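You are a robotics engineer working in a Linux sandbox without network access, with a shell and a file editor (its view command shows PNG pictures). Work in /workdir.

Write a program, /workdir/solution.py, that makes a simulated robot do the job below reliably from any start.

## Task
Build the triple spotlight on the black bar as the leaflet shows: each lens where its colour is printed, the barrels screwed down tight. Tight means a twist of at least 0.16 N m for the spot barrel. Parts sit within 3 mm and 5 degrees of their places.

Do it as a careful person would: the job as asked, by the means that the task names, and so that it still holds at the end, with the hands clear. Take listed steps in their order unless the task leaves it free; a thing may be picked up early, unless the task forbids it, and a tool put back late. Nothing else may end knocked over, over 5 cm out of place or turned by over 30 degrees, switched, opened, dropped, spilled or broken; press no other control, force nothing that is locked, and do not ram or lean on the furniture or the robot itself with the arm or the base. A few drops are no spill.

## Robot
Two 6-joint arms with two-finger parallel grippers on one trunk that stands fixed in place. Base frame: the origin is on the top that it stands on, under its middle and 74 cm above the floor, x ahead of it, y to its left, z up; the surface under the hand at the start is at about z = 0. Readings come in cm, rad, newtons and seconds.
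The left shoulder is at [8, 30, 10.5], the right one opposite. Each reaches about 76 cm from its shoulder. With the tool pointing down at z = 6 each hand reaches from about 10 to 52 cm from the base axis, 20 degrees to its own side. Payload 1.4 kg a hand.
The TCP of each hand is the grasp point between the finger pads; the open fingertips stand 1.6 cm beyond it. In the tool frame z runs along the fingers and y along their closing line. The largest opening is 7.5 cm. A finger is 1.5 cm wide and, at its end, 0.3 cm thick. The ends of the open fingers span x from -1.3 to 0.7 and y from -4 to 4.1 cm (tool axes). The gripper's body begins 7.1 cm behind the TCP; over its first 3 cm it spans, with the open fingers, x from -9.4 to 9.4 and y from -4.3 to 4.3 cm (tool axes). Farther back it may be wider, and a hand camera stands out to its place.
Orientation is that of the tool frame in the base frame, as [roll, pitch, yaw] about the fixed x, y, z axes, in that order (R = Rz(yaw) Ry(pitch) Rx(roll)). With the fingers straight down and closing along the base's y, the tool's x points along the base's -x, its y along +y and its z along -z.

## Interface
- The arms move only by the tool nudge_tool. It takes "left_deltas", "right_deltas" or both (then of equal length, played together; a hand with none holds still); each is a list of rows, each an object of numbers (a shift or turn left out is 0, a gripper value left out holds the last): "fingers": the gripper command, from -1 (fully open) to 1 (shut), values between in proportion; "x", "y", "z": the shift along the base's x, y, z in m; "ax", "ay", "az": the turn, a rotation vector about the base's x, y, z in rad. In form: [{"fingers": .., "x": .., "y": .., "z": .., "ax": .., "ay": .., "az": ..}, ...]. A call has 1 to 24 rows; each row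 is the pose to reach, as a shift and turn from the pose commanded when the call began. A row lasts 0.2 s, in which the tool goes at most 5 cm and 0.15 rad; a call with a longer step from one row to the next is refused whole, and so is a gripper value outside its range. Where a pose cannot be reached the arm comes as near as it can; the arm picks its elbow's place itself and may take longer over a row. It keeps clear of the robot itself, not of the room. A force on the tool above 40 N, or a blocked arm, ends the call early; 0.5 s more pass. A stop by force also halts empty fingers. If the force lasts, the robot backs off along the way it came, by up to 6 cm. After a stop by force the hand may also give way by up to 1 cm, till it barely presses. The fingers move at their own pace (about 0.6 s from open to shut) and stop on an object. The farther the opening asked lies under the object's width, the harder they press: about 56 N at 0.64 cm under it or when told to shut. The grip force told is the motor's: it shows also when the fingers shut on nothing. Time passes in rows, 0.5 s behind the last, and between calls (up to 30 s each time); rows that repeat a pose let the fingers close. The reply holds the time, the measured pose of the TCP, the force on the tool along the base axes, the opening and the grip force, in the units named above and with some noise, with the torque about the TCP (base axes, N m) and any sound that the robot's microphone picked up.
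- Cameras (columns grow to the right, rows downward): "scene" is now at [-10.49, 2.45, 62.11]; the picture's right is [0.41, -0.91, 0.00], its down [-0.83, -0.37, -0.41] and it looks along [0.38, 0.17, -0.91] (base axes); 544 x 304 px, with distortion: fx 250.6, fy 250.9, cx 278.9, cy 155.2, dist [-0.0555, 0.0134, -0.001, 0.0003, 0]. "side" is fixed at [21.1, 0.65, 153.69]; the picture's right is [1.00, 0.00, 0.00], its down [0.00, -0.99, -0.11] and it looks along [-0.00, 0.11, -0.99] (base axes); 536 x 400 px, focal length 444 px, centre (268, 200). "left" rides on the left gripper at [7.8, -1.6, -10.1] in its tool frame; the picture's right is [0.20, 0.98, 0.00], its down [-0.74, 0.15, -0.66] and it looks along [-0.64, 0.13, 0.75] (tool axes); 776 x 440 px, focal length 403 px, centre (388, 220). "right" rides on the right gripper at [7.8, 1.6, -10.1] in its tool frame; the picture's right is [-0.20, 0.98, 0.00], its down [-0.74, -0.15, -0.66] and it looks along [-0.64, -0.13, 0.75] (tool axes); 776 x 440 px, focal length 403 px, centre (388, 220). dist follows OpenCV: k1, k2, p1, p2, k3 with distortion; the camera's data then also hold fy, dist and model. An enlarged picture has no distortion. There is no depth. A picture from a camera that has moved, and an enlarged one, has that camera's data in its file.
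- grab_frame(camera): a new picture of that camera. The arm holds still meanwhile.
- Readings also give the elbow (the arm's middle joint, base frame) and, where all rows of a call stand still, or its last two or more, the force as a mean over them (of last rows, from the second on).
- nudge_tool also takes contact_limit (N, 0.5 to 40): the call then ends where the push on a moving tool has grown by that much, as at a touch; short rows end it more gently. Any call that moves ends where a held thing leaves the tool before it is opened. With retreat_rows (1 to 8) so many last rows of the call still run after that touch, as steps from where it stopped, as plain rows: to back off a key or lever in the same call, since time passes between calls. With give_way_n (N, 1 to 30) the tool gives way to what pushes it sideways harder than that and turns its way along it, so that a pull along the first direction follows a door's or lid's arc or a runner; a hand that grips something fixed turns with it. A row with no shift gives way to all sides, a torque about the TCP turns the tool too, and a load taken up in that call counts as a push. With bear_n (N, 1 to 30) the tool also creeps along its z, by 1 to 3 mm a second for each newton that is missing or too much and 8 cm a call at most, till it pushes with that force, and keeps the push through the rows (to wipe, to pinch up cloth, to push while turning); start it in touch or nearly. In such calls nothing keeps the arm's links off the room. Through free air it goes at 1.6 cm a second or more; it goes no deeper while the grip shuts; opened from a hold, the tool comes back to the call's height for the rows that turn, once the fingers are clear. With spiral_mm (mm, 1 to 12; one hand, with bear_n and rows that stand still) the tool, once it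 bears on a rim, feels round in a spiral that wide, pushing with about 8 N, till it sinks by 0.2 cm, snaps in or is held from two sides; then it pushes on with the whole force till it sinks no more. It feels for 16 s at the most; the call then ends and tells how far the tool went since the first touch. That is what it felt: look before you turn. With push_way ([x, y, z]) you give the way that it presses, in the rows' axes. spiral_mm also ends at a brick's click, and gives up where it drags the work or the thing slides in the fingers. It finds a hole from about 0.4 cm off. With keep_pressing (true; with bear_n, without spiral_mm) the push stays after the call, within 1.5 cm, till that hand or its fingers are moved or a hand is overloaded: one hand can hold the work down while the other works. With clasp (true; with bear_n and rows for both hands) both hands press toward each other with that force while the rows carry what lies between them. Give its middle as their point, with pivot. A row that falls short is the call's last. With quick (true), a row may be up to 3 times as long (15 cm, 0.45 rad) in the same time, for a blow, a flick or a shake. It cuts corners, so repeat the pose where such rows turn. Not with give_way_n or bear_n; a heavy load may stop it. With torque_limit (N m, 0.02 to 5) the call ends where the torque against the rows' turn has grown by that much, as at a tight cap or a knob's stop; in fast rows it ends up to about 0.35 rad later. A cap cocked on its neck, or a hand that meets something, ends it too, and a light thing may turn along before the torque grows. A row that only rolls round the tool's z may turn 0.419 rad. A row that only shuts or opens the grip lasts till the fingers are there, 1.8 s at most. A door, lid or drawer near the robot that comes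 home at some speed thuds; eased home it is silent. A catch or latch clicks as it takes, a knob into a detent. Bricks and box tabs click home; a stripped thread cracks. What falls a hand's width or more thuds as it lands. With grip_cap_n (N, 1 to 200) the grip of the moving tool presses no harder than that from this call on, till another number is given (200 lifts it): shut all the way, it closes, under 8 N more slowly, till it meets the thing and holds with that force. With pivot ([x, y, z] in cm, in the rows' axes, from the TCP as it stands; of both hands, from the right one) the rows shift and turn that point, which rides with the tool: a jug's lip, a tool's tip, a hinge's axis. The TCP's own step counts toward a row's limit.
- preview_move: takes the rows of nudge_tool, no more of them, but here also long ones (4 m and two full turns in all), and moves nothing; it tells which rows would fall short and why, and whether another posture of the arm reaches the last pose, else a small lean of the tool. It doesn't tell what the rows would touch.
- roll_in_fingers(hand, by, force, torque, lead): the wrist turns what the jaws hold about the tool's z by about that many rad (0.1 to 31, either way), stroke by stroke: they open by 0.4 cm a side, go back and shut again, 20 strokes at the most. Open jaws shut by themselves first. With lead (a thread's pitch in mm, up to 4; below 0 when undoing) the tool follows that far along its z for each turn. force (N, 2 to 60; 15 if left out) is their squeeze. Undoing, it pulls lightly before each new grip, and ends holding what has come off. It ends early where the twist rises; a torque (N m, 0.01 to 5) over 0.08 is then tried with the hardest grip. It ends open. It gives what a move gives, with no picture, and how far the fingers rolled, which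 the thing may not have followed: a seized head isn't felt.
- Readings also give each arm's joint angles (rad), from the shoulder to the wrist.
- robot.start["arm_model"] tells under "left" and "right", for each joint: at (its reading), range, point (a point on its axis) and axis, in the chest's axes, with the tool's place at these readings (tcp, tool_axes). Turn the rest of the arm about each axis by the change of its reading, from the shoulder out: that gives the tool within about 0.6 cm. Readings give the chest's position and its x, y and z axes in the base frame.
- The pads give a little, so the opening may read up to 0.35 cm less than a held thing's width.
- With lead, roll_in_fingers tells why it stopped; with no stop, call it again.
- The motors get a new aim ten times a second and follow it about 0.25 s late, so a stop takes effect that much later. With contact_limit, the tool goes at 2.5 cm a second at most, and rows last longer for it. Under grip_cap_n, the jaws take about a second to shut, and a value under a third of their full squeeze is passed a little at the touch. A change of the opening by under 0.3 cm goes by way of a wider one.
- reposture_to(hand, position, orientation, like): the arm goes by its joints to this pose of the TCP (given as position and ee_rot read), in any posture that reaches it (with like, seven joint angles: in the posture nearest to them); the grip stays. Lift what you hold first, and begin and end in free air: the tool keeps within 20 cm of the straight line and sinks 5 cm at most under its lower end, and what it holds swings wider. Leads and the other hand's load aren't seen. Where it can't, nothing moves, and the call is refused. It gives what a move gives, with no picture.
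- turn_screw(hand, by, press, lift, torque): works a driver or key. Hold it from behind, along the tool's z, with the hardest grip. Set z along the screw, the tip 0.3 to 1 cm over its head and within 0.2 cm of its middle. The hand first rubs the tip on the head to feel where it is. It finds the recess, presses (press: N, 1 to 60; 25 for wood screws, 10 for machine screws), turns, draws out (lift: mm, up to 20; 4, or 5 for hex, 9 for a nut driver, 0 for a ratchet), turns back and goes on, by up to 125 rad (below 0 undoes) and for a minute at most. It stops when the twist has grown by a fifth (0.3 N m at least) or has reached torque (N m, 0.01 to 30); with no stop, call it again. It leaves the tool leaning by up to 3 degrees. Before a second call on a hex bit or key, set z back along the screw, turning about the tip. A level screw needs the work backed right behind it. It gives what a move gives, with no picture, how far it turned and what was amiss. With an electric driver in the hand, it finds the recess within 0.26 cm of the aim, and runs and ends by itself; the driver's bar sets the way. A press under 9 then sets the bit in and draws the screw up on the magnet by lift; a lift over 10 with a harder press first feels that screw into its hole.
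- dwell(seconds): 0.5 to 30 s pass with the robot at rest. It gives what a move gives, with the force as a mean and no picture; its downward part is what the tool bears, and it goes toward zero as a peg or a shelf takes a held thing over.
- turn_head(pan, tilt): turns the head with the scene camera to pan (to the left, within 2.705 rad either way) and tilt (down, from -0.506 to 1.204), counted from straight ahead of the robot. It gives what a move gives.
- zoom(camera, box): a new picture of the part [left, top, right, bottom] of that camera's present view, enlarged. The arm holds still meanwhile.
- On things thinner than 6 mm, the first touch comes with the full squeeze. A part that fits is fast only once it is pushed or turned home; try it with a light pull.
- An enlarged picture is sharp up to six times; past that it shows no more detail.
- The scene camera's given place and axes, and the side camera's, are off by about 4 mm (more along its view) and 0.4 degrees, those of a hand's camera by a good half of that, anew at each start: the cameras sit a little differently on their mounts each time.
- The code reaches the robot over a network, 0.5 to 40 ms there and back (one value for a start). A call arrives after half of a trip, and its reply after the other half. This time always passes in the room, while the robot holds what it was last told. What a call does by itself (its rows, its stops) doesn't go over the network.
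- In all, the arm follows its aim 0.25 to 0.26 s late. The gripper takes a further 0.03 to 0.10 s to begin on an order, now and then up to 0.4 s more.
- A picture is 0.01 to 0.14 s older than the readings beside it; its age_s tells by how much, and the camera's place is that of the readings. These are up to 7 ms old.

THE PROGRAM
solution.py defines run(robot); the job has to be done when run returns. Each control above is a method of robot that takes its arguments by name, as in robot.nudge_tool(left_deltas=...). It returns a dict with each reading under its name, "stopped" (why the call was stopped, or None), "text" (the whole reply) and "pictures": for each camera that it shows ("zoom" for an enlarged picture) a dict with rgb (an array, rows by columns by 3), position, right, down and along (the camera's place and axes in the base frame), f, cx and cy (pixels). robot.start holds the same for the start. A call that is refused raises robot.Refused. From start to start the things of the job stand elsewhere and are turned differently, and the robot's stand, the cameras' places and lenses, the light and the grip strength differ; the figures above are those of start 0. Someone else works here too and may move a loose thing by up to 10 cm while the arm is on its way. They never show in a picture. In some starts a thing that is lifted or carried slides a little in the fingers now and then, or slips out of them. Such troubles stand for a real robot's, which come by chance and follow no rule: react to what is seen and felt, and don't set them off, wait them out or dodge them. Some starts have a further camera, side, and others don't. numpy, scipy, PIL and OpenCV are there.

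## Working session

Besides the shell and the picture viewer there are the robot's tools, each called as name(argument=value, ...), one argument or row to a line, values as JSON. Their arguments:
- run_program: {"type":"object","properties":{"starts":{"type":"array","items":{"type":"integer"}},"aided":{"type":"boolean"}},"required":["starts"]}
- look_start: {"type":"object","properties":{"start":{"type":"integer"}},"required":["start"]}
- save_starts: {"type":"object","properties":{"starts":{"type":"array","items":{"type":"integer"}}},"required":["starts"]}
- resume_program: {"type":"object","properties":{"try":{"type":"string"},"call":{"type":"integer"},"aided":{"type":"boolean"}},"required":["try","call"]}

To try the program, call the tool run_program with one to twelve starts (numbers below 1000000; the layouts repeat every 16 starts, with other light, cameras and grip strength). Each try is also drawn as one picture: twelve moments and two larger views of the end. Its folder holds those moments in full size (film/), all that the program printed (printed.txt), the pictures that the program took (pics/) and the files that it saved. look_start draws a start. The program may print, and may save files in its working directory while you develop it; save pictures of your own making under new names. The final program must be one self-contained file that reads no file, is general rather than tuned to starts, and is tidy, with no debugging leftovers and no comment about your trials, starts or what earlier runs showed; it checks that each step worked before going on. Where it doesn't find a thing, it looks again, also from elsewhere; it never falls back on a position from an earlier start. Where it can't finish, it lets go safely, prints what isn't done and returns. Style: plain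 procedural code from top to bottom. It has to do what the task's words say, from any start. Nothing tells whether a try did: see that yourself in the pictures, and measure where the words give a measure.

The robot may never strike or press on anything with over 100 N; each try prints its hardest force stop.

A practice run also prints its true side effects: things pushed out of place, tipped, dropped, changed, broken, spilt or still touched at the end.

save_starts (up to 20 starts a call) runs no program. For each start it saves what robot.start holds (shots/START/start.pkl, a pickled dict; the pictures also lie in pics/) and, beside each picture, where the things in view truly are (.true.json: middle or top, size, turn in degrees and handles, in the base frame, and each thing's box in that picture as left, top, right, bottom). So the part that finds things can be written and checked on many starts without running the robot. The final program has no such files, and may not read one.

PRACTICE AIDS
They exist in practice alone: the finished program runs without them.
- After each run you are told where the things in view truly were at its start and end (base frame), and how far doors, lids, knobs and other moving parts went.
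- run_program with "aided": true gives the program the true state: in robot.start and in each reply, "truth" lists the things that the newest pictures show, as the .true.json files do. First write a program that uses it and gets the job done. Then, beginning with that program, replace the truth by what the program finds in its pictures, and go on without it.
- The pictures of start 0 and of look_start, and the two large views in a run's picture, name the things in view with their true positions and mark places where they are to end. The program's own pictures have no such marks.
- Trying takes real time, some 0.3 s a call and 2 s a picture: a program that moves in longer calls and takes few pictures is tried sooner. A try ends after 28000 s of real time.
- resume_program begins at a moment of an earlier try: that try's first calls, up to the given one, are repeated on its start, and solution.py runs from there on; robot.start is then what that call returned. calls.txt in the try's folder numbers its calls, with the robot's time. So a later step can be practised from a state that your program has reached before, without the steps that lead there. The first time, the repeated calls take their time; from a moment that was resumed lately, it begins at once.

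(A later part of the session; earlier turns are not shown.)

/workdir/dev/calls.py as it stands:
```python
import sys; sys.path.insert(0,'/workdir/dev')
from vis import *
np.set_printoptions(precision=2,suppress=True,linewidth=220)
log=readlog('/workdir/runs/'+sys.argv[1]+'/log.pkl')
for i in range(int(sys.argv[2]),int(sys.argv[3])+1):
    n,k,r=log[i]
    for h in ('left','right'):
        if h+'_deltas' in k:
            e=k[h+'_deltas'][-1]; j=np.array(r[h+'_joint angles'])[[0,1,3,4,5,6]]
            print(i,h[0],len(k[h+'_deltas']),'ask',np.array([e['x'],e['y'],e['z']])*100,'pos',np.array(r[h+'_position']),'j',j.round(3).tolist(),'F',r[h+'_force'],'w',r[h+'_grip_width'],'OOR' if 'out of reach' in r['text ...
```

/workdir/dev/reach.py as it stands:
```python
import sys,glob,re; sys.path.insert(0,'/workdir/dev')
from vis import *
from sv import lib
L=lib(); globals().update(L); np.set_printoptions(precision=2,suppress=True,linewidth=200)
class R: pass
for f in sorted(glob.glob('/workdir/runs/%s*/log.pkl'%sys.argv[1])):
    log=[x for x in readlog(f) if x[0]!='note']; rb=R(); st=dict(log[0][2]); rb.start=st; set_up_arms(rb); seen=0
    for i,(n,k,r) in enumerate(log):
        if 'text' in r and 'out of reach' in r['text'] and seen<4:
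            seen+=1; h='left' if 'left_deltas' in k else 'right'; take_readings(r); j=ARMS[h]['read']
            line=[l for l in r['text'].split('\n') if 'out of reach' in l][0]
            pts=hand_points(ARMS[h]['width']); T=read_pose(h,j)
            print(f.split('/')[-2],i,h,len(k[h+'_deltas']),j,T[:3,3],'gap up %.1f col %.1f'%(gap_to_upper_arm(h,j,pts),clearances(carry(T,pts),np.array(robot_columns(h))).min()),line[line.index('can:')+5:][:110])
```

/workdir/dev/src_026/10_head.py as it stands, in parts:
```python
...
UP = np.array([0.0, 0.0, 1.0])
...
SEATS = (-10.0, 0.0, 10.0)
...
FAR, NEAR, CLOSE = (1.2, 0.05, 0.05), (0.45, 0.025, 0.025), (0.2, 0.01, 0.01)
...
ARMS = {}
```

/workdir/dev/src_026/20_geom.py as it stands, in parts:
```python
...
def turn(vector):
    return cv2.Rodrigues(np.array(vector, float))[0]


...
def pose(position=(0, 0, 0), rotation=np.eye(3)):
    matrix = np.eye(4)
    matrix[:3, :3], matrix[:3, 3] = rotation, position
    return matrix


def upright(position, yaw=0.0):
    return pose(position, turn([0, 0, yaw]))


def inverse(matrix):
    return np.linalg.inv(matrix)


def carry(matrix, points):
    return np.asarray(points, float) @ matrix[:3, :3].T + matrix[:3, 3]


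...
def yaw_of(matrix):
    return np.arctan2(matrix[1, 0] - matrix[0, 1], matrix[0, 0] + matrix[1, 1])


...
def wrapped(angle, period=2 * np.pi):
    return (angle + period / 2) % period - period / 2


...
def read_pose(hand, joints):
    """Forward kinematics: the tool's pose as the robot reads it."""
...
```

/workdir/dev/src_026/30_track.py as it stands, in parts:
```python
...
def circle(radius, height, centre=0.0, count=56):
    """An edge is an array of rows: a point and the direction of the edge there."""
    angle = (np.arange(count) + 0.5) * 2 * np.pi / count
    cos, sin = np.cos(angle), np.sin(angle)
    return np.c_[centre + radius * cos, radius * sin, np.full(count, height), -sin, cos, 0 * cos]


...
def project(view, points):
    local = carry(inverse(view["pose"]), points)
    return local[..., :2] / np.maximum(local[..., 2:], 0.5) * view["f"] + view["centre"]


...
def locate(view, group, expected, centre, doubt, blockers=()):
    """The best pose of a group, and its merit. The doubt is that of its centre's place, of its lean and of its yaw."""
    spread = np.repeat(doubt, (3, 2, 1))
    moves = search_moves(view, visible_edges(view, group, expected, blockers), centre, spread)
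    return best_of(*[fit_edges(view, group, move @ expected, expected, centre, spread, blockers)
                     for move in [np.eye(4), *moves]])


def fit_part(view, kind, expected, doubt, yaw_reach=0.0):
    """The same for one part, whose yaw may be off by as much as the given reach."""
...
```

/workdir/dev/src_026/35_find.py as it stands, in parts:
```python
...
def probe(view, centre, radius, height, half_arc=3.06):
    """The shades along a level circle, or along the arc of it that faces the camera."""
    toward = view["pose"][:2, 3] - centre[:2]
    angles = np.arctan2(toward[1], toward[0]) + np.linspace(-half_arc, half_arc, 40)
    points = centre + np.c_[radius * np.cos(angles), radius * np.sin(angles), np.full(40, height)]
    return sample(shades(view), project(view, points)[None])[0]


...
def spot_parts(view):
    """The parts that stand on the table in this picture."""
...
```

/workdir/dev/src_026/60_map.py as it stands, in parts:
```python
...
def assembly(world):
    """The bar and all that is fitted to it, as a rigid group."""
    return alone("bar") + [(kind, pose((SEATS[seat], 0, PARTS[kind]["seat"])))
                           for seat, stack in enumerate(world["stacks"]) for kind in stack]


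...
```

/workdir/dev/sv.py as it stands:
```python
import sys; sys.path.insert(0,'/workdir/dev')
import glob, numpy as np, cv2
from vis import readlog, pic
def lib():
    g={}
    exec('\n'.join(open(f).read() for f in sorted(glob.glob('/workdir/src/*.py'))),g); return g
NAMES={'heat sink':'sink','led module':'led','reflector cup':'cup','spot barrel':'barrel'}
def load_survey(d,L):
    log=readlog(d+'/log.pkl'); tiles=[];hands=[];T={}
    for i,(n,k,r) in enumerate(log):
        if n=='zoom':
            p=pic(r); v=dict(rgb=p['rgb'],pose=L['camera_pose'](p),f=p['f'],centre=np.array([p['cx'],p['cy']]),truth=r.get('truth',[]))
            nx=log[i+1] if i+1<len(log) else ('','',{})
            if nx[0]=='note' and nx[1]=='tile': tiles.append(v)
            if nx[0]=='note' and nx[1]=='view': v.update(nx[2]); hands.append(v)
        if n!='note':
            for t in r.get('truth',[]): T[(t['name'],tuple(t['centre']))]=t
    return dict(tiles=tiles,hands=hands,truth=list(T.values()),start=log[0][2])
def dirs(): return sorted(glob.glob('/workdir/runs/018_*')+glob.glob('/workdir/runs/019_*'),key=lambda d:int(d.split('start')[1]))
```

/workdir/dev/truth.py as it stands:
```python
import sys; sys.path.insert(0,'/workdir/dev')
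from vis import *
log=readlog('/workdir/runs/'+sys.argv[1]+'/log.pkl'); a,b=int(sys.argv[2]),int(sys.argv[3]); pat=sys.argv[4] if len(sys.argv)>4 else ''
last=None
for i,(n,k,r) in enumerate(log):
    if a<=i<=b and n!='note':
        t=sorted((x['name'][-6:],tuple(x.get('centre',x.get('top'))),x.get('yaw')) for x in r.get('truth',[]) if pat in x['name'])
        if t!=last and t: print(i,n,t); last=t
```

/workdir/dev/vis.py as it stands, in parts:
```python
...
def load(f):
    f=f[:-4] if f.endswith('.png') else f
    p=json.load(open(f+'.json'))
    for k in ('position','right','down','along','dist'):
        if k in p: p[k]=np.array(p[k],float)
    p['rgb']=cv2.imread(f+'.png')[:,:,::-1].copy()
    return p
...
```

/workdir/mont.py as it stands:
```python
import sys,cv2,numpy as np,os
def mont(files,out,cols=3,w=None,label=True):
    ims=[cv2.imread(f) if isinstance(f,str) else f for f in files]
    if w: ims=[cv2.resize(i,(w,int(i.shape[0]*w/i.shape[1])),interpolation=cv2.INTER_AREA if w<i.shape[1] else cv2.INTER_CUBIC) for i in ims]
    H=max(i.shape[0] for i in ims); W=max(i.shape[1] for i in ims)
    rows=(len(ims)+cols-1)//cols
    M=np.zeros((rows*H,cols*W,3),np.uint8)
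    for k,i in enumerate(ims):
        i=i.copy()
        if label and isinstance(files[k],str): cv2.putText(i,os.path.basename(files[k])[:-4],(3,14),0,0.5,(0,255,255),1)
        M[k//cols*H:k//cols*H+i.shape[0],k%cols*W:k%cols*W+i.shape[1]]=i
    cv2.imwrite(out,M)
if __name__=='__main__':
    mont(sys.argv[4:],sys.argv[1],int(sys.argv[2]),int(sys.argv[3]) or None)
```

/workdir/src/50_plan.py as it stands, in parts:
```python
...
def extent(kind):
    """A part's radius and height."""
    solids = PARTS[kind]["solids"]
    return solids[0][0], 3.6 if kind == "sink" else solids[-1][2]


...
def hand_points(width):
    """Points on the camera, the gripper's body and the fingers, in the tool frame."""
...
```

```bash
cd /workdir; cat > dev/a27.py <<'EOF'
from sv import *
import pickle,re
L=lib(); globals().update(L); np.set_printoptions(precision=2,suppress=True,linewidth=200)
for s in (139,155):
    out,A=pickle.load(open('/workdir/runs/027_start%d/probe.pkl'%s,'rb')); ARMS.update(A); print(s,len(out['wrist']))
    for i,e in enumerate(out['lens']):
        v=e['view']; cv2.imwrite('/tmp/l%d_%d.png'%(s,i),v['rgb'][:,:,::-1])
        f=[t for t in spot_parts(v) if t['kind']=='lens' and t['colour']=='amber']
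        txt=''
        if f:
            P,m=fit_part(v,'lens',f[0]['pose'],(1.5,0.1,0.1)); txt='seen %s err %s lean %s m %.2f'%(P[:3,3],P[:3,3]-[0.9,-19.5,0],np.degrees(turn([0,0,-e['read']['right'][0]])@np.cross(P[:3,2],UP))[:2].round(1),m)
        print(e['tag'],v['tool'][:3,3],e['read']['right'],txt)
    if s==139:
        for tilt,head,width,offs,r in out['zone']:
            m=re.findall(r'row (\d+): ([^;]*); short by ([\d.]+)',r)
            print(tilt,head,width,[(offs[int(a)-1],b[:22],c) for a,b,c in m][:2] if m else r[:100])
        print(out['zone'][30][4])
EOF
cd dev; python3 a27.py
```

```text
139 4
(-0.35, 2.39, 3, 6) [ 6.45 -9.44 14.49] [ 1.78 -0.24  1.96  1.45  0.02 -1.52] seen [  3.5  -23.06   0.85] err [ 2.6  -3.56  0.85] lean [-1.4 -3.7] m 0.82
(-0.35, 2.39, 3, 2) [ -1.4  -17.37   4.27] [ 2.22  0.1   2.19  1.21  0.06 -0.16] 
(-0.5, 2.39, 1, 5) [ -0.13 -18.61   7.38] [ 2.22  0.11  2.12  1.4   0.08 -0.15] 
(-0.5, 2.39, 1, 1.5) [  0.01 -18.44   3.9 ] [ 2.22  0.18  2.2   1.25  0.09 -0.15] 
(-0.65, 2.39, 1, 1.5) [ -0.13 -18.33   3.84] [ 2.23  0.33  2.12  1.33  0.1  -0.13] seen [  3.98 -21.41   2.09] err [ 3.08 -1.91  2.09] lean [-0.3 -0.1] m 0.67
(0, 0.8, 2, 7) [ -0.57 -18.15   9.21] [ 1.8  -0.45  2.31  1.3  -0.    1.  ] seen [  3.53 -22.54   0.46] err [ 2.63 -3.04  0.46] lean [ 1.  -4.1] m 0.82
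(-0.2, 1.4, 2, 6) [ -0.99 -18.64  10.22] [ 1.83 -0.24  2.18  1.37 -0.13  0.39] 
(0, 3.9, 2, 7) [ -0.7  -18.16   9.34] [ 2.41 -0.56  2.35  1.35 -0.   -1.5 ] 
(-0.2, 3.4, 2, 6) [ -0.57 -18.22   8.27] [ 2.52 -0.34  2.32  1.29  0.15 -0.86] 
0 0.8 7.5 [(6, 'the arm would meet the', '0.5')]
0 0.8 5.2 [(6, 'the arm would meet the', '0.5')]
0 1.6 7.5 [(6, 'the arm would meet the', '0.3')]
0 1.6 5.2 [(6, 'the arm would meet the', '0.3')]
0 2.0 7.5 [(np.float64(3.5), 'the arm would meet the', '0.4')]
0 2.0 5.2 [(np.float64(3.5), 'the arm would meet the', '0.4')]
0 2.39 7.5 [(np.float64(4.5), 'the arm would meet the', '0.3')]
0 2.39 5.2 [(np.float64(4.5), 'the arm would meet the', '0.3')]
0 2.8 7.5 [(np.float64(0.5), 'the arm would meet the', '0.3')]
0 2.8 5.2 [(np.float64(0.5), 'the arm would meet the', '0.3')]
0 3.2 7.5 [(np.float64(0.0), 'the arm would meet the', '0.7')]
0 3.2 5.2 [(np.float64(0.0), 'the arm would meet the', '0.7')]
0 3.9 7.5 [(np.float64(3.0), 'the arm would meet the', '0.8')]
0 3.9 5.2 [(np.float64(3.0), 'the arm would meet the', '0.8')]
-0.2 0.8 7.5 [(6, 'the arm would meet the', '0.6')]
-0.2 0.8 5.2 [(6, 'the arm would meet the', '0.6')]
-0.2 1.6 7.5 [(6, 'the arm would meet the', '0.5')]
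-0.2 1.6 5.2 [(6, 'the arm would meet the', '0.5')]
-0.2 2.0 7.5 [(np.float64(1.0), 'the arm would meet the', '0.7')]
-0.2 2.0 5.2 [(np.float64(1.0), 'the arm would meet the', '0.7')]
-0.2 2.39 7.5 [(np.float64(2.0), 'the arm would meet the', '0.5')]
-0.2 2.39 5.2 [(np.float64(2.0), 'the arm would meet the', '0.5')]
-0.2 2.8 7.5 [(np.float64(0.5), 'the arm would meet the', '0.7')]
-0.2 2.8 5.2 [(np.float64(0.5), 'the arm would meet the', '0.7')]
-0.2 3.2 7.5 [(np.float64(-0.5), 'the arm would meet the', '0.4')]
-0.2 3.2 5.2 [(np.float64(-0.5), 'the arm would meet the', '0.4')]
-0.2 3.9 7.5 [(np.float64(3.0), 'the arm would meet the', '0.5')]
-0.2 3.9 5.2 [(np.float64(3.0), 'the arm would meet the', '0.5')]
-0.35 0.8 7.5 [(6, 'the arm would meet the', '0.7')]
-0.35 0.8 5.2 [(6, 'the arm would meet the', '0.7')]
-0.35 1.6 7.5 [(6, 'the arm would meet the', '0.7')]
-0.35 1.6 5.2 [(6, 'the arm would meet the', '0.7')]
-0.35 2.0 7.5 [(6, 'the arm would meet the', '0.5')]
-0.35 2.0 5.2 [(6, 'the arm would meet the', '0.5')]
-0.35 2.39 7.5 [(np.float64(0.0), 'the arm would meet the', '0.7')]
-0.35 2.39 5.2 [(np.float64(0.0), 'the arm would meet the', '0.7')]
-0.35 2.8 7.5 [(np.float64(-0.5), 'the arm would meet the', '0.7')]
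-0.35 2.8 5.2 [(np.float64(-0.5), 'the arm would meet the', '0.7')]
-0.35 3.2 7.5 [(np.float64(-1.0), 'the arm would meet the', '0.5')]
-0.35 3.2 5.2 [(np.float64(-1.0), 'the arm would meet the', '0.5')]
-0.35 3.9 7.5 [(np.float64(2.5), 'the arm would meet the', '0.7')]
-0.35 3.9 5.2 [(np.float64(2.5), 'the arm would meet the', '0.7')]
-0.5 0.8 7.5 [(6, 'the arm would meet the', '0.8')]
-0.5 0.8 5.2 [(6, 'the arm would meet the', '0.8')]
-0.5 1.6 7.5 [(6, 'the arm would meet the', '0.9')]
-0.5 1.6 5.2 [(6, 'the arm would meet the', '0.9')]
-0.5 2.0 7.5 [(6, 'the arm would meet the', '0.7')]
-0.5 2.0 5.2 [(6, 'the arm would meet the', '0.7')]
-0.5 2.39 7.5 [(np.float64(-2.0), 'the arm would meet the', '0.6')]
-0.5 2.39 5.2 [(np.float64(-2.0), 'the arm would meet the', '0.6')]
-0.5 2.8 7.5 [(np.float64(-1.5), 'the arm would meet the', '0.4')]
-0.5 2.8 5.2 [(np.float64(-1.5), 'the arm would meet the', '0.4')]
-0.5 3.2 7.5 [(np.float64(-1.5), 'the arm would meet the', '0.6')]
-0.5 3.2 5.2 [(np.float64(-1.5), 'the arm would meet the', '0.6')]
-0.5 3.9 7.5 [(np.float64(2.0), 'the arm would meet the', '0.7')]
-0.5 3.9 5.2 [(np.float64(2.0), 'the arm would meet the', '0.7')]
-0.65 0.8 7.5 [(6, 'the arm would meet the', '1.0')]
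-0.65 0.8 5.2 [(6, 'the arm would meet the', '1.0')]
-0.65 1.6 7.5 [(6, 'the arm would meet the', '1.1')]
-0.65 1.6 5.2 [(6, 'the arm would meet the', '1.1')]
-0.65 2.0 7.5 [(6, 'the arm would meet the', '0.9')]
-0.65 2.0 5.2 [(6, 'the arm would meet the', '0.9')]
-0.65 2.39 7.5 [(6, 'joint 4 at its end (1 ', '0.3')]
-0.65 2.39 5.2 [(6, 'joint 4 at its end (1 ', '0.3')]
-0.65 2.8 7.5 [(np.float64(-3.0), 'the arm would meet the', '0.7')]
-0.65 2.8 5.2 [(np.float64(-3.0), 'the arm would meet the', '0.7')]
-0.65 3.2 7.5 [(np.float64(-2.0), 'the arm would meet the', '0.4')]
-0.65 3.2 5.2 [(np.float64(-2.0), 'the arm would meet the', '0.4')]
-0.65 3.9 7.5 [(np.float64(1.5), 'joint 1 at its end (1 ', '0.8')]
-0.65 3.9 5.2 [(np.float64(1.5), 'joint 1 at its end (1 ', '0.8')]
right hand would fall short: row 1, 2, 3, 4, 5, 6, 7, 8, 9, 10, 11, 12, 13, 14, 15, 16, 17, 18, 19, 20, 21, 22, 23, 24 (row 1: the arm would meet the robot's body; short by 0.7 cm and 0.593 rad; no clear posture reaches the last pose from here)
155 4
(-0.35, 2.39, 3, 6) [  2.97 -14.35  14.55] [ 1.81 -0.23  1.95  1.46 -0.03 -0.29] 
(-0.35, 2.39, 3, 2) [ -1.65 -17.18   4.19] [ 2.22  0.1   2.19  1.2   0.06 -0.16] 
(-0.5, 2.39, 1, 5) [ -0.23 -18.34   7.3 ] [ 2.22  0.13  2.11  1.4   0.09 -0.15] 
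(-0.5, 2.39, 1, 1.5) [ -0.18 -18.39   3.79] [ 2.22  0.18  2.2   1.25  0.09 -0.15] 
(-0.65, 2.39, 1, 1.5) [ -0.38 -18.19   3.71] [ 2.23  0.34  2.11  1.33  0.1  -0.13] 
(0, 0.8, 2, 7) [ -0.71 -18.02   9.21] [ 1.81 -0.44  2.3   1.3   0.01  1.01] seen [  3.54 -22.39   0.46] err [ 2.64 -2.89  0.46] lean [ 0.7 -3.6] m 0.78
(-0.2, 1.4, 2, 6) [ -0.74 -18.1    9.99] [ 1.84 -0.23  2.18  1.35 -0.09  0.42] 
(0, 3.9, 2, 7) [ -0.74 -18.1    8.78] [ 2.42 -0.53  2.36  1.33  0.01 -1.48] 
(-0.2, 3.4, 2, 6) [ -0.9  -18.2    8.22] [ 2.53 -0.33  2.32  1.28  0.15 -0.85] 
```

```bash
cd /workdir/dev; cat > a27b.py <<'EOF'
from sv import *
import pickle,re
L=lib(); globals().update(L); np.set_printoptions(precision=2,suppress=True,linewidth=200)
out,A=pickle.load(open('/workdir/runs/027_start139/probe.pkl','rb')); ARMS.update(A)
for i,e in enumerate(out['wrist']):
    v=e['view']; im=v['rgb'][:,:,::-1].copy(); j=e['read']['left']; T=read_pose('left',j); T0=read_pose('left',np.r_[j[:4],0,0])
    for p in project(v,carry(T,hand_points(7.5))): cv2.circle(im,(int(p[0]),int(p[1])),1,(0,0,255),-1)
    for x in range(-16,9,4):
        for z in range(-28,1,4):
            p=project(v,carry(T0,(x,0,z))); cv2.circle(im,(int(p[0]),int(p[1])),2,(0,255,0) if (x,z) not in((0,0),(-4,-16)) else (0,255,255),-1)
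    cv2.imwrite('/tmp/w%d.png'%i,im)
EOF
python3 a27b.py; cd ..; python3 mont.py /tmp/m.png 2 776 /tmp/w[0-3].png;  python3 mont.py /tmp/m2.png 3 520 /tmp/l139_[0-8].png
```

```text
(no output)
```

View /tmp/m.png

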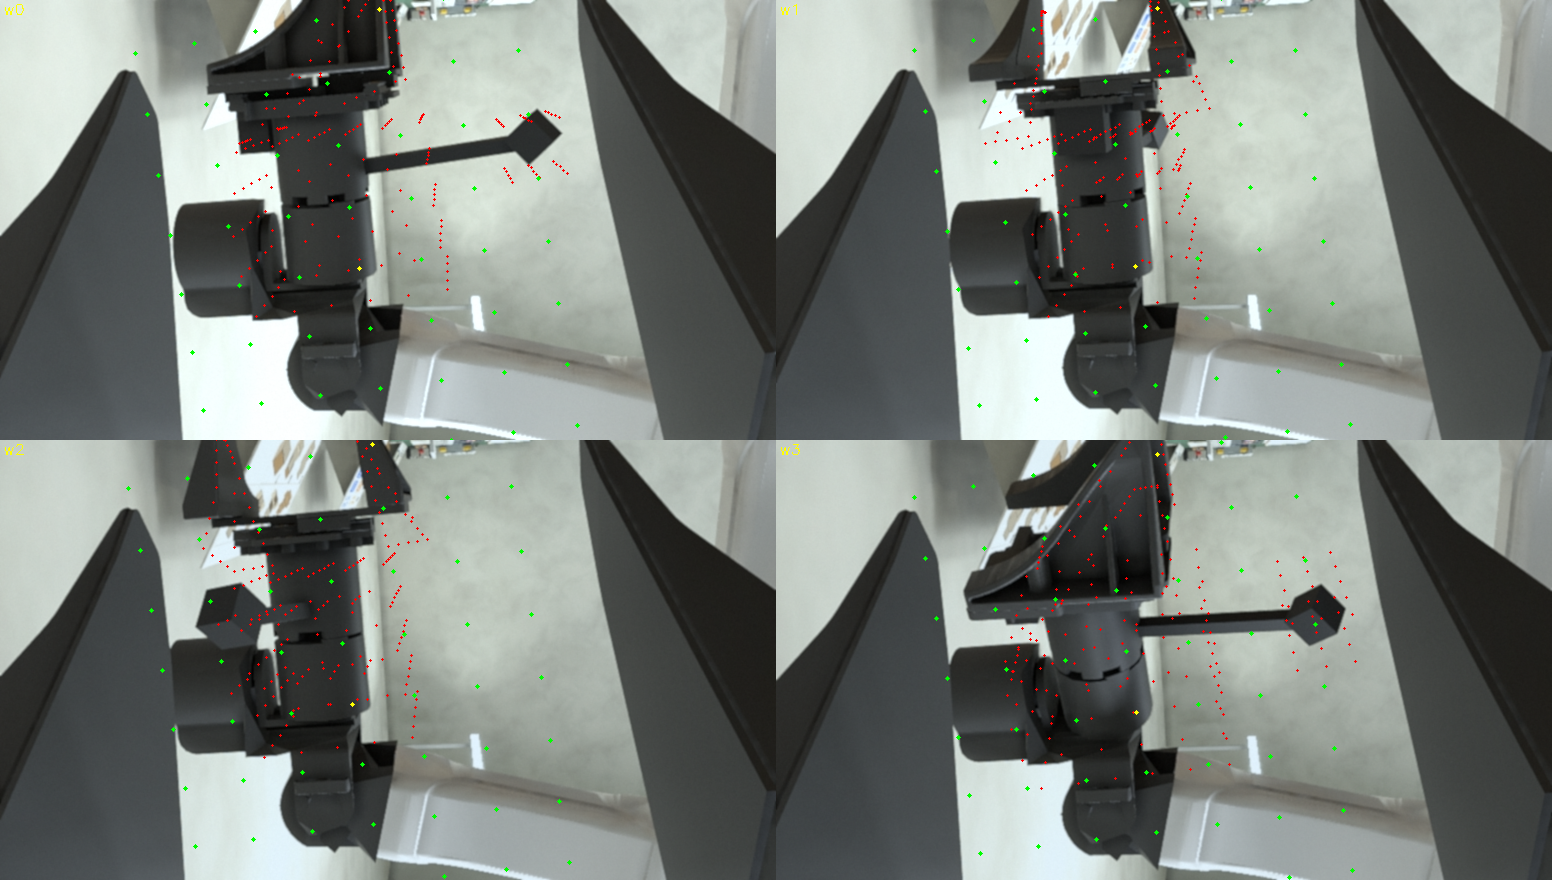

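View /tmp/m2.png

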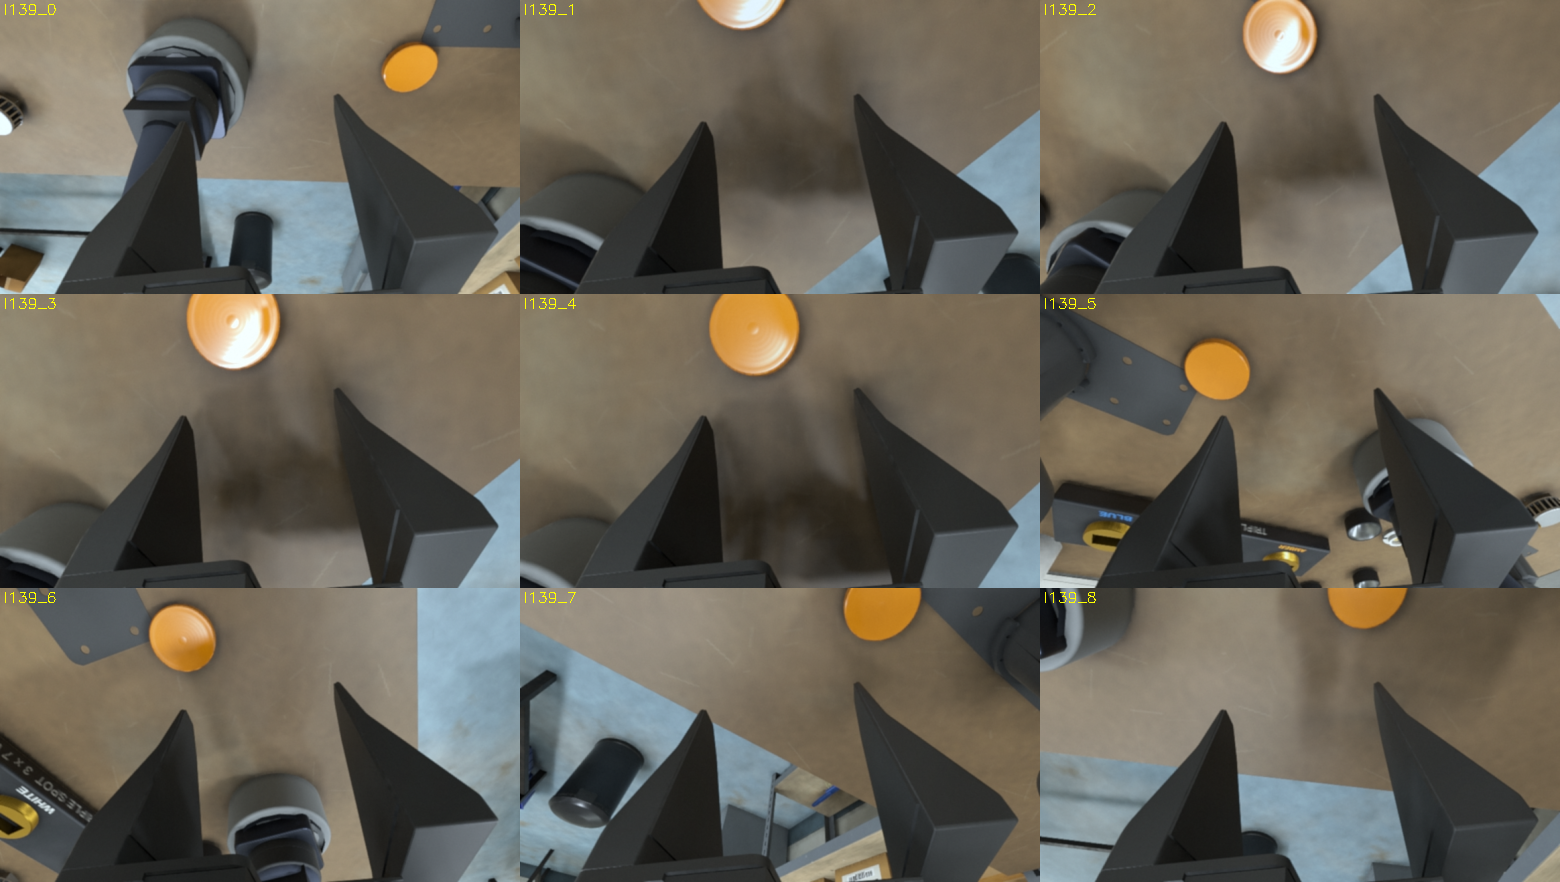

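```bash
cd /workdir; (for s in 107 95 109; do python3 dev/replay.py runs/026_start$s; done > /tmp/r1.txt 2>&1 &) ; (for s in 106 88 102; do python3 dev/replay.py runs/026_start$s; done > /tmp/r2.txt 2>&1 &); for s in 95 106 88 123 92; do echo == $s; grep -n -B14 "!! pick_up the fingers do not\|!! .* held up" runs/026_start$s/trace.txt | grep "approach \(l\|r\)\|sink_by\|!!\|send\|sight_part" | cut -c1-190 | cut -d- -f2-; done
```

```text
== 95
 226   sink_by 0.96 went 0.85 F [0.0, 0.1, 1.7]
 228   sink_by 0.68 went 0.24 F [2.6, -0.4, 8.6]
 233  approach left ('cup', None) at [37.8 32.1] seat 2 spot None cost 0.1 tilt 0 head 0.00->6.15  t=423 real=861
 237   sight_part True [cup 0.97] change [ 2.3 -0.   0.   0.   0.   0. ] bias [ 2.1  7.5 -0.6  1.7  6.1 -2.3]
 239   sight_part True [cup 0.95,cup 0.98] change [ 0.   2.3 -0.   0.  -0.  -0. ] bias [ 2.2  7.3 -0.6  1.7  6.1 -0.8]
 241   sight_part True [cup 0.97] change [ 0.4 -0.1 -0.   0.   0.  -0. ] bias [ 2.3  7.3 -0.6  1.7  6.1 -1.2]
 243   sight_part True [cup 0.97] change [ 0.1  0.1 -0.  -0.  -0.   0. ] bias [ 2.3  7.3 -0.6  1.7  6.1 -1. ]
 244   sink_by 0.42 went 0.77 F [0.3, 0.3, 1.4]
134: 244   !! pick_up the fingers do not get to a cup []
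 353   sink_by 0.50 went 0.56 F [-0.2, 0.1, 1.9]
 354   sink_by 0.50 went 0.59 F [-0.5, 0.1, 1.3]
 355   sink_by 0.50 went 0.46 F [0.0, -0.3, 1.7]
 356   sink_by 0.50 went 0.40 F [0.9, -1.6, 4.2]
 357   sink_by 0.50 went 0.01 F [0.1, -3.4, 11.4]
 358   sink_by 0.50 went 0.05 F [0.0, -2.4, 14.0]
 361  approach right ('cup', None) at [18.3  2.3] seat 0 spot None cost 0.0 tilt 0 head 1.18->6.41  t=649 real=1358
 367   sight_part True [cup 0.95] change [-0.5 -0.9  0.   0.  -0.   0. ] bias [-1.3  0.7  0.  -0.  -0.  -2.3]
 369   sight_part True [cup 0.95,cup 0.99] change [-2.4  2.4 -0.  -0.   0.  -0. ] bias [-1.3  0.4  0.  -0.  -0.  -2.8]
 371   sight_part True [cup 0.97] change [-0.4  0.  -0.  -0.   0.  -0. ] bias [-1.3  0.3  0.  -0.  -0.  -2.7]
 373   sight_part True [cup 0.97] change [ 0.2 -0.3  0.  -0.   0.  -0. ] bias [-1.3  0.3  0.  -0.  -0.  -2.8]
 374   sink_by 0.32 went 0.62 F [0.2, 1.3, 0.9]
204: 374   !! pick_up the fingers do not get to a cup []
== 106
  45  approach left ('sink', None) at [43.9 37.3] seat 2 spot None cost 0.2 tilt 0 head 0.92->5.76  t=55 real=104
  49   sight_part True [sink 0.88] change [ 3.6 11.5  0.  -0.   0.   0.6] bias [-2.   2.3  0.   0.   0.   1. ]
  52   sight_part True [sink 0.88,sink 0.93] change [-0.7  4.   0.   0.  -0.   0.9] bias [-2.2  3.2  0.   0.   0.   0.6]
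  54   sight_part True [sink 0.99] change [-0.1  0.2 -0.  -0.  -0.  -0.2] bias [-2.   3.4  0.   0.   0.   0. ]
  55   sink_by 0.17 went 0.02 F [0.0, -0.8, 0.6]
  56   sink_by 0.15 went 0.56 F [0.8, -0.9, 0.8]
14:  56   !! pick_up the fingers do not get to a sink []
 142   sink_by 0.95 went 0.99 F [0.3, -0.7, 1.8]
 144   sink_by 0.68 went 0.34 F [-0.3, -1.5, 5.2]
 149  approach left ('sink', None) at [52.9 13.6] seat 0 spot None cost 2.7 tilt 0.45 head 5.50->5.76  t=224 real=365
 153   sight_part True [sink 0.93] change [ 1.   4.9  0.   0.  -0.   2.9] bias [-0.4  4.  -0.1  0.3  1.8 -6.2]
 156   sight_part True [sink 0.90,sink 0.95] change [-0.6 -0.1  0.   0.   0.   0.2] bias [-0.4  4.  -0.1  0.3  1.8 -7.1]
 158   sight_part True [sink 0.98] change [-0.3  0.1 -0.  -0.  -0.  -0. ] bias [-0.5  3.9 -0.1  0.3  1.8 -6.7]
 159   sink_by 0.50 went 1.11 F [0.2, 0.2, 0.5]
65: 159   !! pick_up the fingers do not get to a sink []
== 88
 282   sink_by 1.12 went 1.10 F [0.9, -1.1, 1.2]
 284   sink_by 0.56 went 0.18 F [1.4, -3.4, 6.6]
 289  approach right ('cup', None) at [16.3  1.9] seat 0 spot None cost 0.0 tilt 0 head 1.18->6.41  t=557 real=1097
 293   sight_part True [cup 0.97] change [ 2.5 -0.9  0.  -0.   0.  -0. ] bias [-0.9 -1.  -0.1  0.2 -0.  -2.4]
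 295   sight_part True [cup 0.93,cup 0.98] change [-1.6  1.   0.   0.  -0.  -0. ] bias [-0.7 -1.6 -0.1  0.2 -0.  -3.1]
 297   sight_part True [cup 0.99] change [-0.4  0.  -0.   0.  -0.  -0. ] bias [-0.7 -1.6 -0.1  0.2 -0.  -3.3]
 298   sink_by 0.31 went 0.59 F [0.2, 0.3, 0.9]
159: 298   !! pick_up the fingers do not get to a cup []
== 123
 216   sink_by 0.94 went 0.94 F [-0.4, -0.1, 1.3]
 218   sink_by 0.55 went 0.22 F [1.9, -0.9, 6.6]
 223  approach left ('cup', None) at [30.9 11.7] seat 2 spot None cost 0.2 tilt 0 head 5.11->6.54  t=394 real=810
 227   sight_part True [cup 0.98] change [ 0.6  0.5  0.  -0.  -0.  -0. ] bias [ 2.2 -0.9  0.1 -0.6 -0.7  0.6]
 229   sight_part True [cup 0.96,cup 1.00] change [ 0.4 -0.7 -0.  -0.   0.  -0. ] bias [ 2.2 -1.   0.1 -0.6 -0.7  0.1]
 231   sight_part True [cup 0.99] change [-0.  -0.3 -0.   0.  -0.  -0. ] bias [ 2.2 -1.   0.1 -0.6 -0.7  0.3]
 232   sink_by 0.25 went 0.56 F [0.3, -0.7, 1.1]
128: 232   !! pick_up the fingers do not get to a cup []
== 92
  95   sink_by 1.01 went 1.17 F [0.0, -2.0, 1.7]
  97   sink_by 0.67 went 0.38 F [2.2, -1.6, 7.0]
 102  approach left ('sink', None) at [54.7 37.2] seat 0 spot [ 16. -12.   0.] cost 4.1 tilt -0.5 head 2.23->6.81  t=164 real=290
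 106   sight_part True [sink 0.72] change [ 0.5 -1.8  0.  -0.  -0.   0.8] bias [-0.9 -2.7  0.  -0.9 -0.7  2.8]
 108   sight_part True [sink 0.99,sink 0.81] change [3.  2.8 0.  0.  0.  0.2] bias [-1.7 -4.8  0.  -0.9 -0.7  5.7]
51: 110   !! pick_up the left hand is held up short of its place []
```

```bash
cd /workdir; python3 - <<'EOF'
import glob,re,numpy as np,collections
R=collections.defaultdict(list)
for f in glob.glob('runs/026_*/trace.txt'):
    mode=None
    for l in open(f):
        m=re.search(r"approach (left|right) \('(\w+)",l)
        if m: kind=m.group(2)
        w=l.split()
        if len(w)>1 and w[1] in('pick_up','mount','set_down','grip'): mode=w[1]
        m=re.search(r'sink_by ([\d.-]+) went ([\d.-]+)',l)
        if m and mode=='pick_up': R[kind].append((float(m.group(1)),float(m.group(2))))
for k,v in R.items():
    v=np.array(v); d=v[:,1]-v[:,0]; print(k,len(v),'asked',np.percentile(v[:,0],[10,50,90]),'hist',dict(zip(np.arange(-.4,.7,.1).round(1).tolist(),np.histogram(d,np.arange(-.45,.7,.1))[0].tolist())))
EOF
python3 dev/calls.py 026_start92 102 112; python3 dev/reach.py 026 | cut -c1-200 | head -40
```

```text
sink 40 asked [0.139 0.245 0.411] hist {-0.4: 0, -0.3: 1, -0.2: 2, -0.1: 8, -0.0: 17, 0.1: 8, 0.2: 1, 0.3: 1, 0.4: 1, 0.5: 0, 0.6: 1}
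led 40 asked [0.158 0.335 0.49 ] hist {-0.4: 0, -0.3: 0, -0.2: 1, -0.1: 10, -0.0: 24, 0.1: 5, 0.2: 0, 0.3: 0, 0.4: 0, 0.5: 0, 0.6: 0}
cup 46 asked [0.13  0.285 0.43 ] hist {-0.4: 0, -0.3: 0, -0.2: 1, -0.1: 13, -0.0: 18, 0.1: 8, 0.2: 2, 0.3: 4, 0.4: 0, 0.5: 0, 0.6: 0}
lens 45 asked [0.16  0.31  0.524] hist {-0.4: 2, -0.3: 1, -0.2: 4, -0.1: 7, -0.0: 11, 0.1: 12, 0.2: 4, 0.3: 1, 0.4: 0, 0.5: 1, 0.6: 0}
barrel 36 asked [0.14 0.27 0.43] hist {-0.4: 0, -0.3: 1, -0.2: 0, -0.1: 8, -0.0: 15, 0.1: 7, 0.2: 4, 0.3: 1, 0.4: 0, 0.5: 0, 0.6: 0}
102 l 4 ask [-0.    0.    2.69] pos [29.18 14.15  6.63] j [0.555, 0.267, 1.768, 1.159, 1.557, 0.232] F [-0.9, -0.8, -1.2] w 6.4  
103 l 24 ask [10.34 10.05  5.93] pos [39.16 24.2  14.39] j [-0.086, 0.23, 1.566, 1.295, 1.276, 1.14] F [0.6, -0.2, 1.6] w 6.4  
104 l 21 ask [13.29 14.95 -1.11] pos [52.67 39.08 13.01] j [-0.429, 0.6, 1.18, 1.215, 1.115, 1.826] F [1.9, 1.9, 1.6] w 6.4  
107 l 14 ask [ 3.1  -0.32 -9.06] pos [56.02 38.52  4.86] j [-0.389, 0.822, 1.121, 1.108, 1.114, 1.868] F [-1.1, -1.1, 2.1] w 6.4  
109 l 11 ask [-0.26  0.34 -2.21] pos [56.15 38.72  4.83] j [-0.394, 0.833, 1.108, 1.108, 1.105, 1.857] F [-3.0, -0.1, 9.1] w 6.34  
110 l 11 ask [-0.45  0.1  -1.9 ] pos [56.26 38.76  4.65] j [-0.396, 0.836, 1.114, 1.091, 1.101, 1.841] F [-4.7, -0.9, 12.0] w 6.34  
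111 l 2 ask [0.02 0.11 1.25] pos [56.27 38.74  4.66] j [-0.394, 0.834, 1.115, 1.091, 1.103, 1.84] F [-2.6, -2.0, 12.0] w 6.34  
112 l 10 ask [ 0.48  0.33 11.42] pos [55.82 39.17 10.64] j [-0.396, 0.768, 0.981, 1.26, 1.141, 1.855] F [1.7, -1.2, -0.9] w 6.4  
026_start109 511 right 4 [-0.54  0.24  2.29  1.21 -0.01  0.02] [ 14.93 -35.07   2.2 ] gap up -0.4 col 0.4 row 2 (row 2: the arm would meet the robot's body; short by 0.4 cm and 0.0 rad)
026_start109 548 right 11 [-0.46  0.23  2.27  1.21  0.02 -0.02] [ 15.5  -35.15   2.23] gap up -0.0 col 1.4 row 8 (row 8: the arm would meet the robot's body; short by 0.4 cm and 0.0 rad)
026_start109 550 right 11 [-0.46  0.22  2.26  1.23  0.01 -0.03] [ 15.6  -35.09   2.67] gap up -0.1 col 1.5 row 3 (row 3: the arm would meet the robot's body; short by 0.5 cm and 0.017 rad)
026_start109 551 right 11 [-0.46  0.22  2.27  1.23  0.01 -0.03] [ 15.57 -35.08   2.67] gap up -0.1 col 1.5 row 1 (row 1: the arm would meet the robot's body; short by 2.2 cm and 0.07 rad)
```

```bash
cd /workdir; python3 mont.py /tmp/m.png 2 600 runs/026_start92/o0106.jpg runs/026_start92/o0108.jpg; sed -n 51,62p runs/026_start92/trace.txt | cut -c1-250; python3 dev/truth.py 026_start92 100 125 carton | head -3;  python3 dev/truth.py 026_start92 100 125 sink
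```

```text
 110   !! pick_up the left hand is held up short of its place []
 110  withdraw 
 116  survey 
 139  survey [bar 0.94] ['blue', 'white', 'amber'] [289.1  29.5   0.    0.    0.   96.3] [('barrel', 12, -4), ('barrel', 26, -22), ('lens', 43, -16), ('barrel', 51, -26), ('lens', 40, -6), ('led', 16, 54), ('led', 26, 39), ('lens', 36, -31), ('led', 
 139  approach left ('sink', None) at [54.8 37. ] seat 0 spot [16.  6.  0.] cost 4.2 tilt 0.6 head 5.24->10.73  t=200 real=363
 143   sight_part True [sink 0.91] change [-1.8 -0.9  0.   0.  -0.   3.4] bias [-0.3 -2.2 -0.  -0.9 -0.7  3.5]
 143  approach True
 143  pick_up 
 145   sight_part True [sink 0.88,sink 0.93] change [ 3.5  2.4 -0.  -0.   0.   0.6] bias [-0.4 -2.3 -0.  -0.9 -0.7  2.8]
 149   sight_part True [sink 0.92] change [ 0.1 -0.   0.   0.  -0.  -0.1] bias [-0.4 -2.2 -0.  -0.9 -0.7  3. ]
 151   sight_part True [sink 0.90] change [-0.1  0.1 -0.   0.   0.   0. ] bias [-0.5 -2.2 -0.  -0.9 -0.7  3. ]
 152   grip True 4.12
100 nudge_tool [('t sink', (29.1, 13.6, 4.2), -84.0), ('t sink', (30.2, 3.6, 4.2), -83.0), ('t sink', (55.7, 38.7, 1.8), -114.0)]
```

View /tmp/m.png

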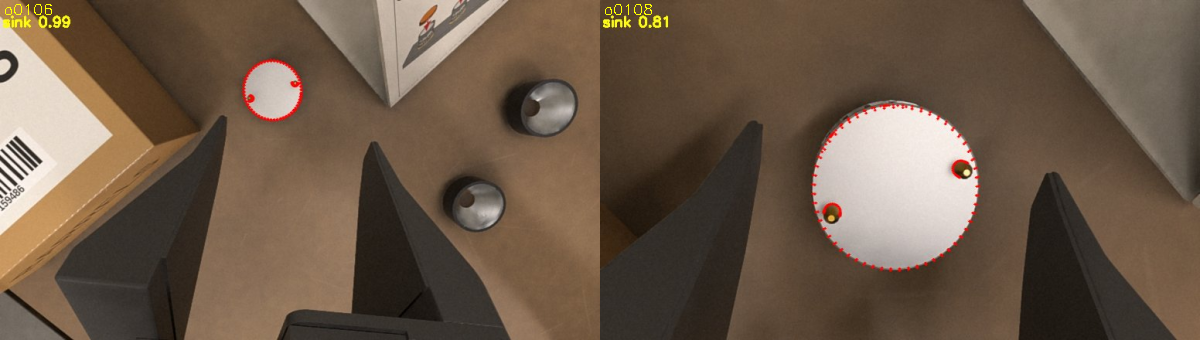

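```bash
cd /workdir; cat > dev/em.py <<'EOF'
"""Collects for each sighting: joints, the thing's pose in the tool frame, and its true pose."""
import os; os.environ['OMP_NUM_THREADS']=os.environ['OPENBLAS_NUM_THREADS']='1'
from sv import *
import pickle
L=lib(); globals().update(L); cv2.setNumThreads(1)
for run_ in sys.argv[1:]:
    V=pickle.load(open('/workdir/runs/%s/views.pkl'%run_,'rb')); out=[]; lastj={}
    for e,nx in zip(V,V[1:]):
        h=e['hand']; j=e['arms'][h]['read']
        if h in lastj and np.abs(lastj[h]-j).max()<0.06: continue
        ARMS.update(e['arms']); v=dict(e['view'],rgb=cv2.imread(e['png'])[:,:,::-1].copy())
        if e['fn']=='sight_part':
            t=e['args']['thing']; P,m=fit_part(v,t['kind'],t['pose'],(1.2,0.08,0.05))
            c=[x for x in e['truth'] if NAMES.get(x['name'],'lens' if x['name'].endswith('lens') else '')==t['kind']]
            if not c or m<0.75: continue
            x=min(c,key=lambda x:np.linalg.norm(np.array(x['centre'][:2])-P[:2,3]))
            if np.linalg.norm(np.array(x['centre'][:2])-P[:2,3])>5: continue
            T=upright([*x['centre'][:2],x['centre'][2]-extent(t['kind'])[1]/2 if x['centre'][2]>4 else 0]); kind=t['kind']
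        elif e['fn']=='measure':
            w=e['world']; H=e['arms'][h]['held']
            P,m=locate(v,assembly(w),w['bar'],carry(w['bar'],(SEATS[e['args']['seat']],0,4)),FAR,[(H['kind'],v['tool']@H['pose'])])
            x=[x for x in e['truth'] if x['name']=='ceiling bar']
            if m<0.7 or not x: continue
            T=upright([*x[0]['centre'][:2],0],yaw_of(w['bar'])+wrapped(np.radians(x[0]['yaw'])-yaw_of(w['bar']),np.pi)); kind='bar'
            S=pose((SEATS[e['args']['seat']],0,4)); P=P@S; T=T@S
        else: continue
        lastj[h]=j; out.append(dict(n=e['n'],hand=h,j=j,kind=kind,seen=inverse(v['tool'])@P,true=T,shoulder=ARMS[h]['shoulder']))
    pickle.dump(out,open('/workdir/runs/%s/sights.pkl'%run_,'wb')); print(run_,len(out),flush=True)
EOF
sleep 420; cat /tmp/r1.txt /tmp/r2.txt
```

```text
Looking again, as a sink is no longer where it was.
Looking again, as no lens can be taken to the bar.
Looking again, as no lens can be taken to the bar.
Looking again, as no lens can be taken to the bar.
Looking again, as no lens can be taken to the bar.
Looking again, as no lens can be taken to the bar.
Looking again, as no lens can be taken to the bar.
Looking again, as no lens can be taken to the bar.
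Not done: lens at seat 3, barrel at seat 1, barrel at seat 2, barrel at seat 3, tightening at seat 1, tightening at seat 2, tightening at seat 3
runs/026_start107 calls 608 of 609 box mismatches 0 views 141 cpu 200
Looking again, as the fingers do not get to a cup.
Looking again, as the fingers do not get to a cup.
The spotlight is built and its barrels are tight.
runs/026_start95 calls 857 of 858 box mismatches 0 views 250 cpu 239
Looking again, as the fingers do not get to a sink.
Looking again, as the fingers do not get to a sink.
The spotlight is built and its barrels are tight.
runs/026_start106 calls 847 of 848 box mismatches 0 views 235 cpu 201
Looking again, as the fingers do not get to a cup.
Looking again, as a lens was lost from sight.
Looking again, as a lens is no longer where it was.
The spotlight is built and its barrels are tight.
runs/026_start88 calls 917 of 918 box mismatches 0 views 241 cpu 234
```

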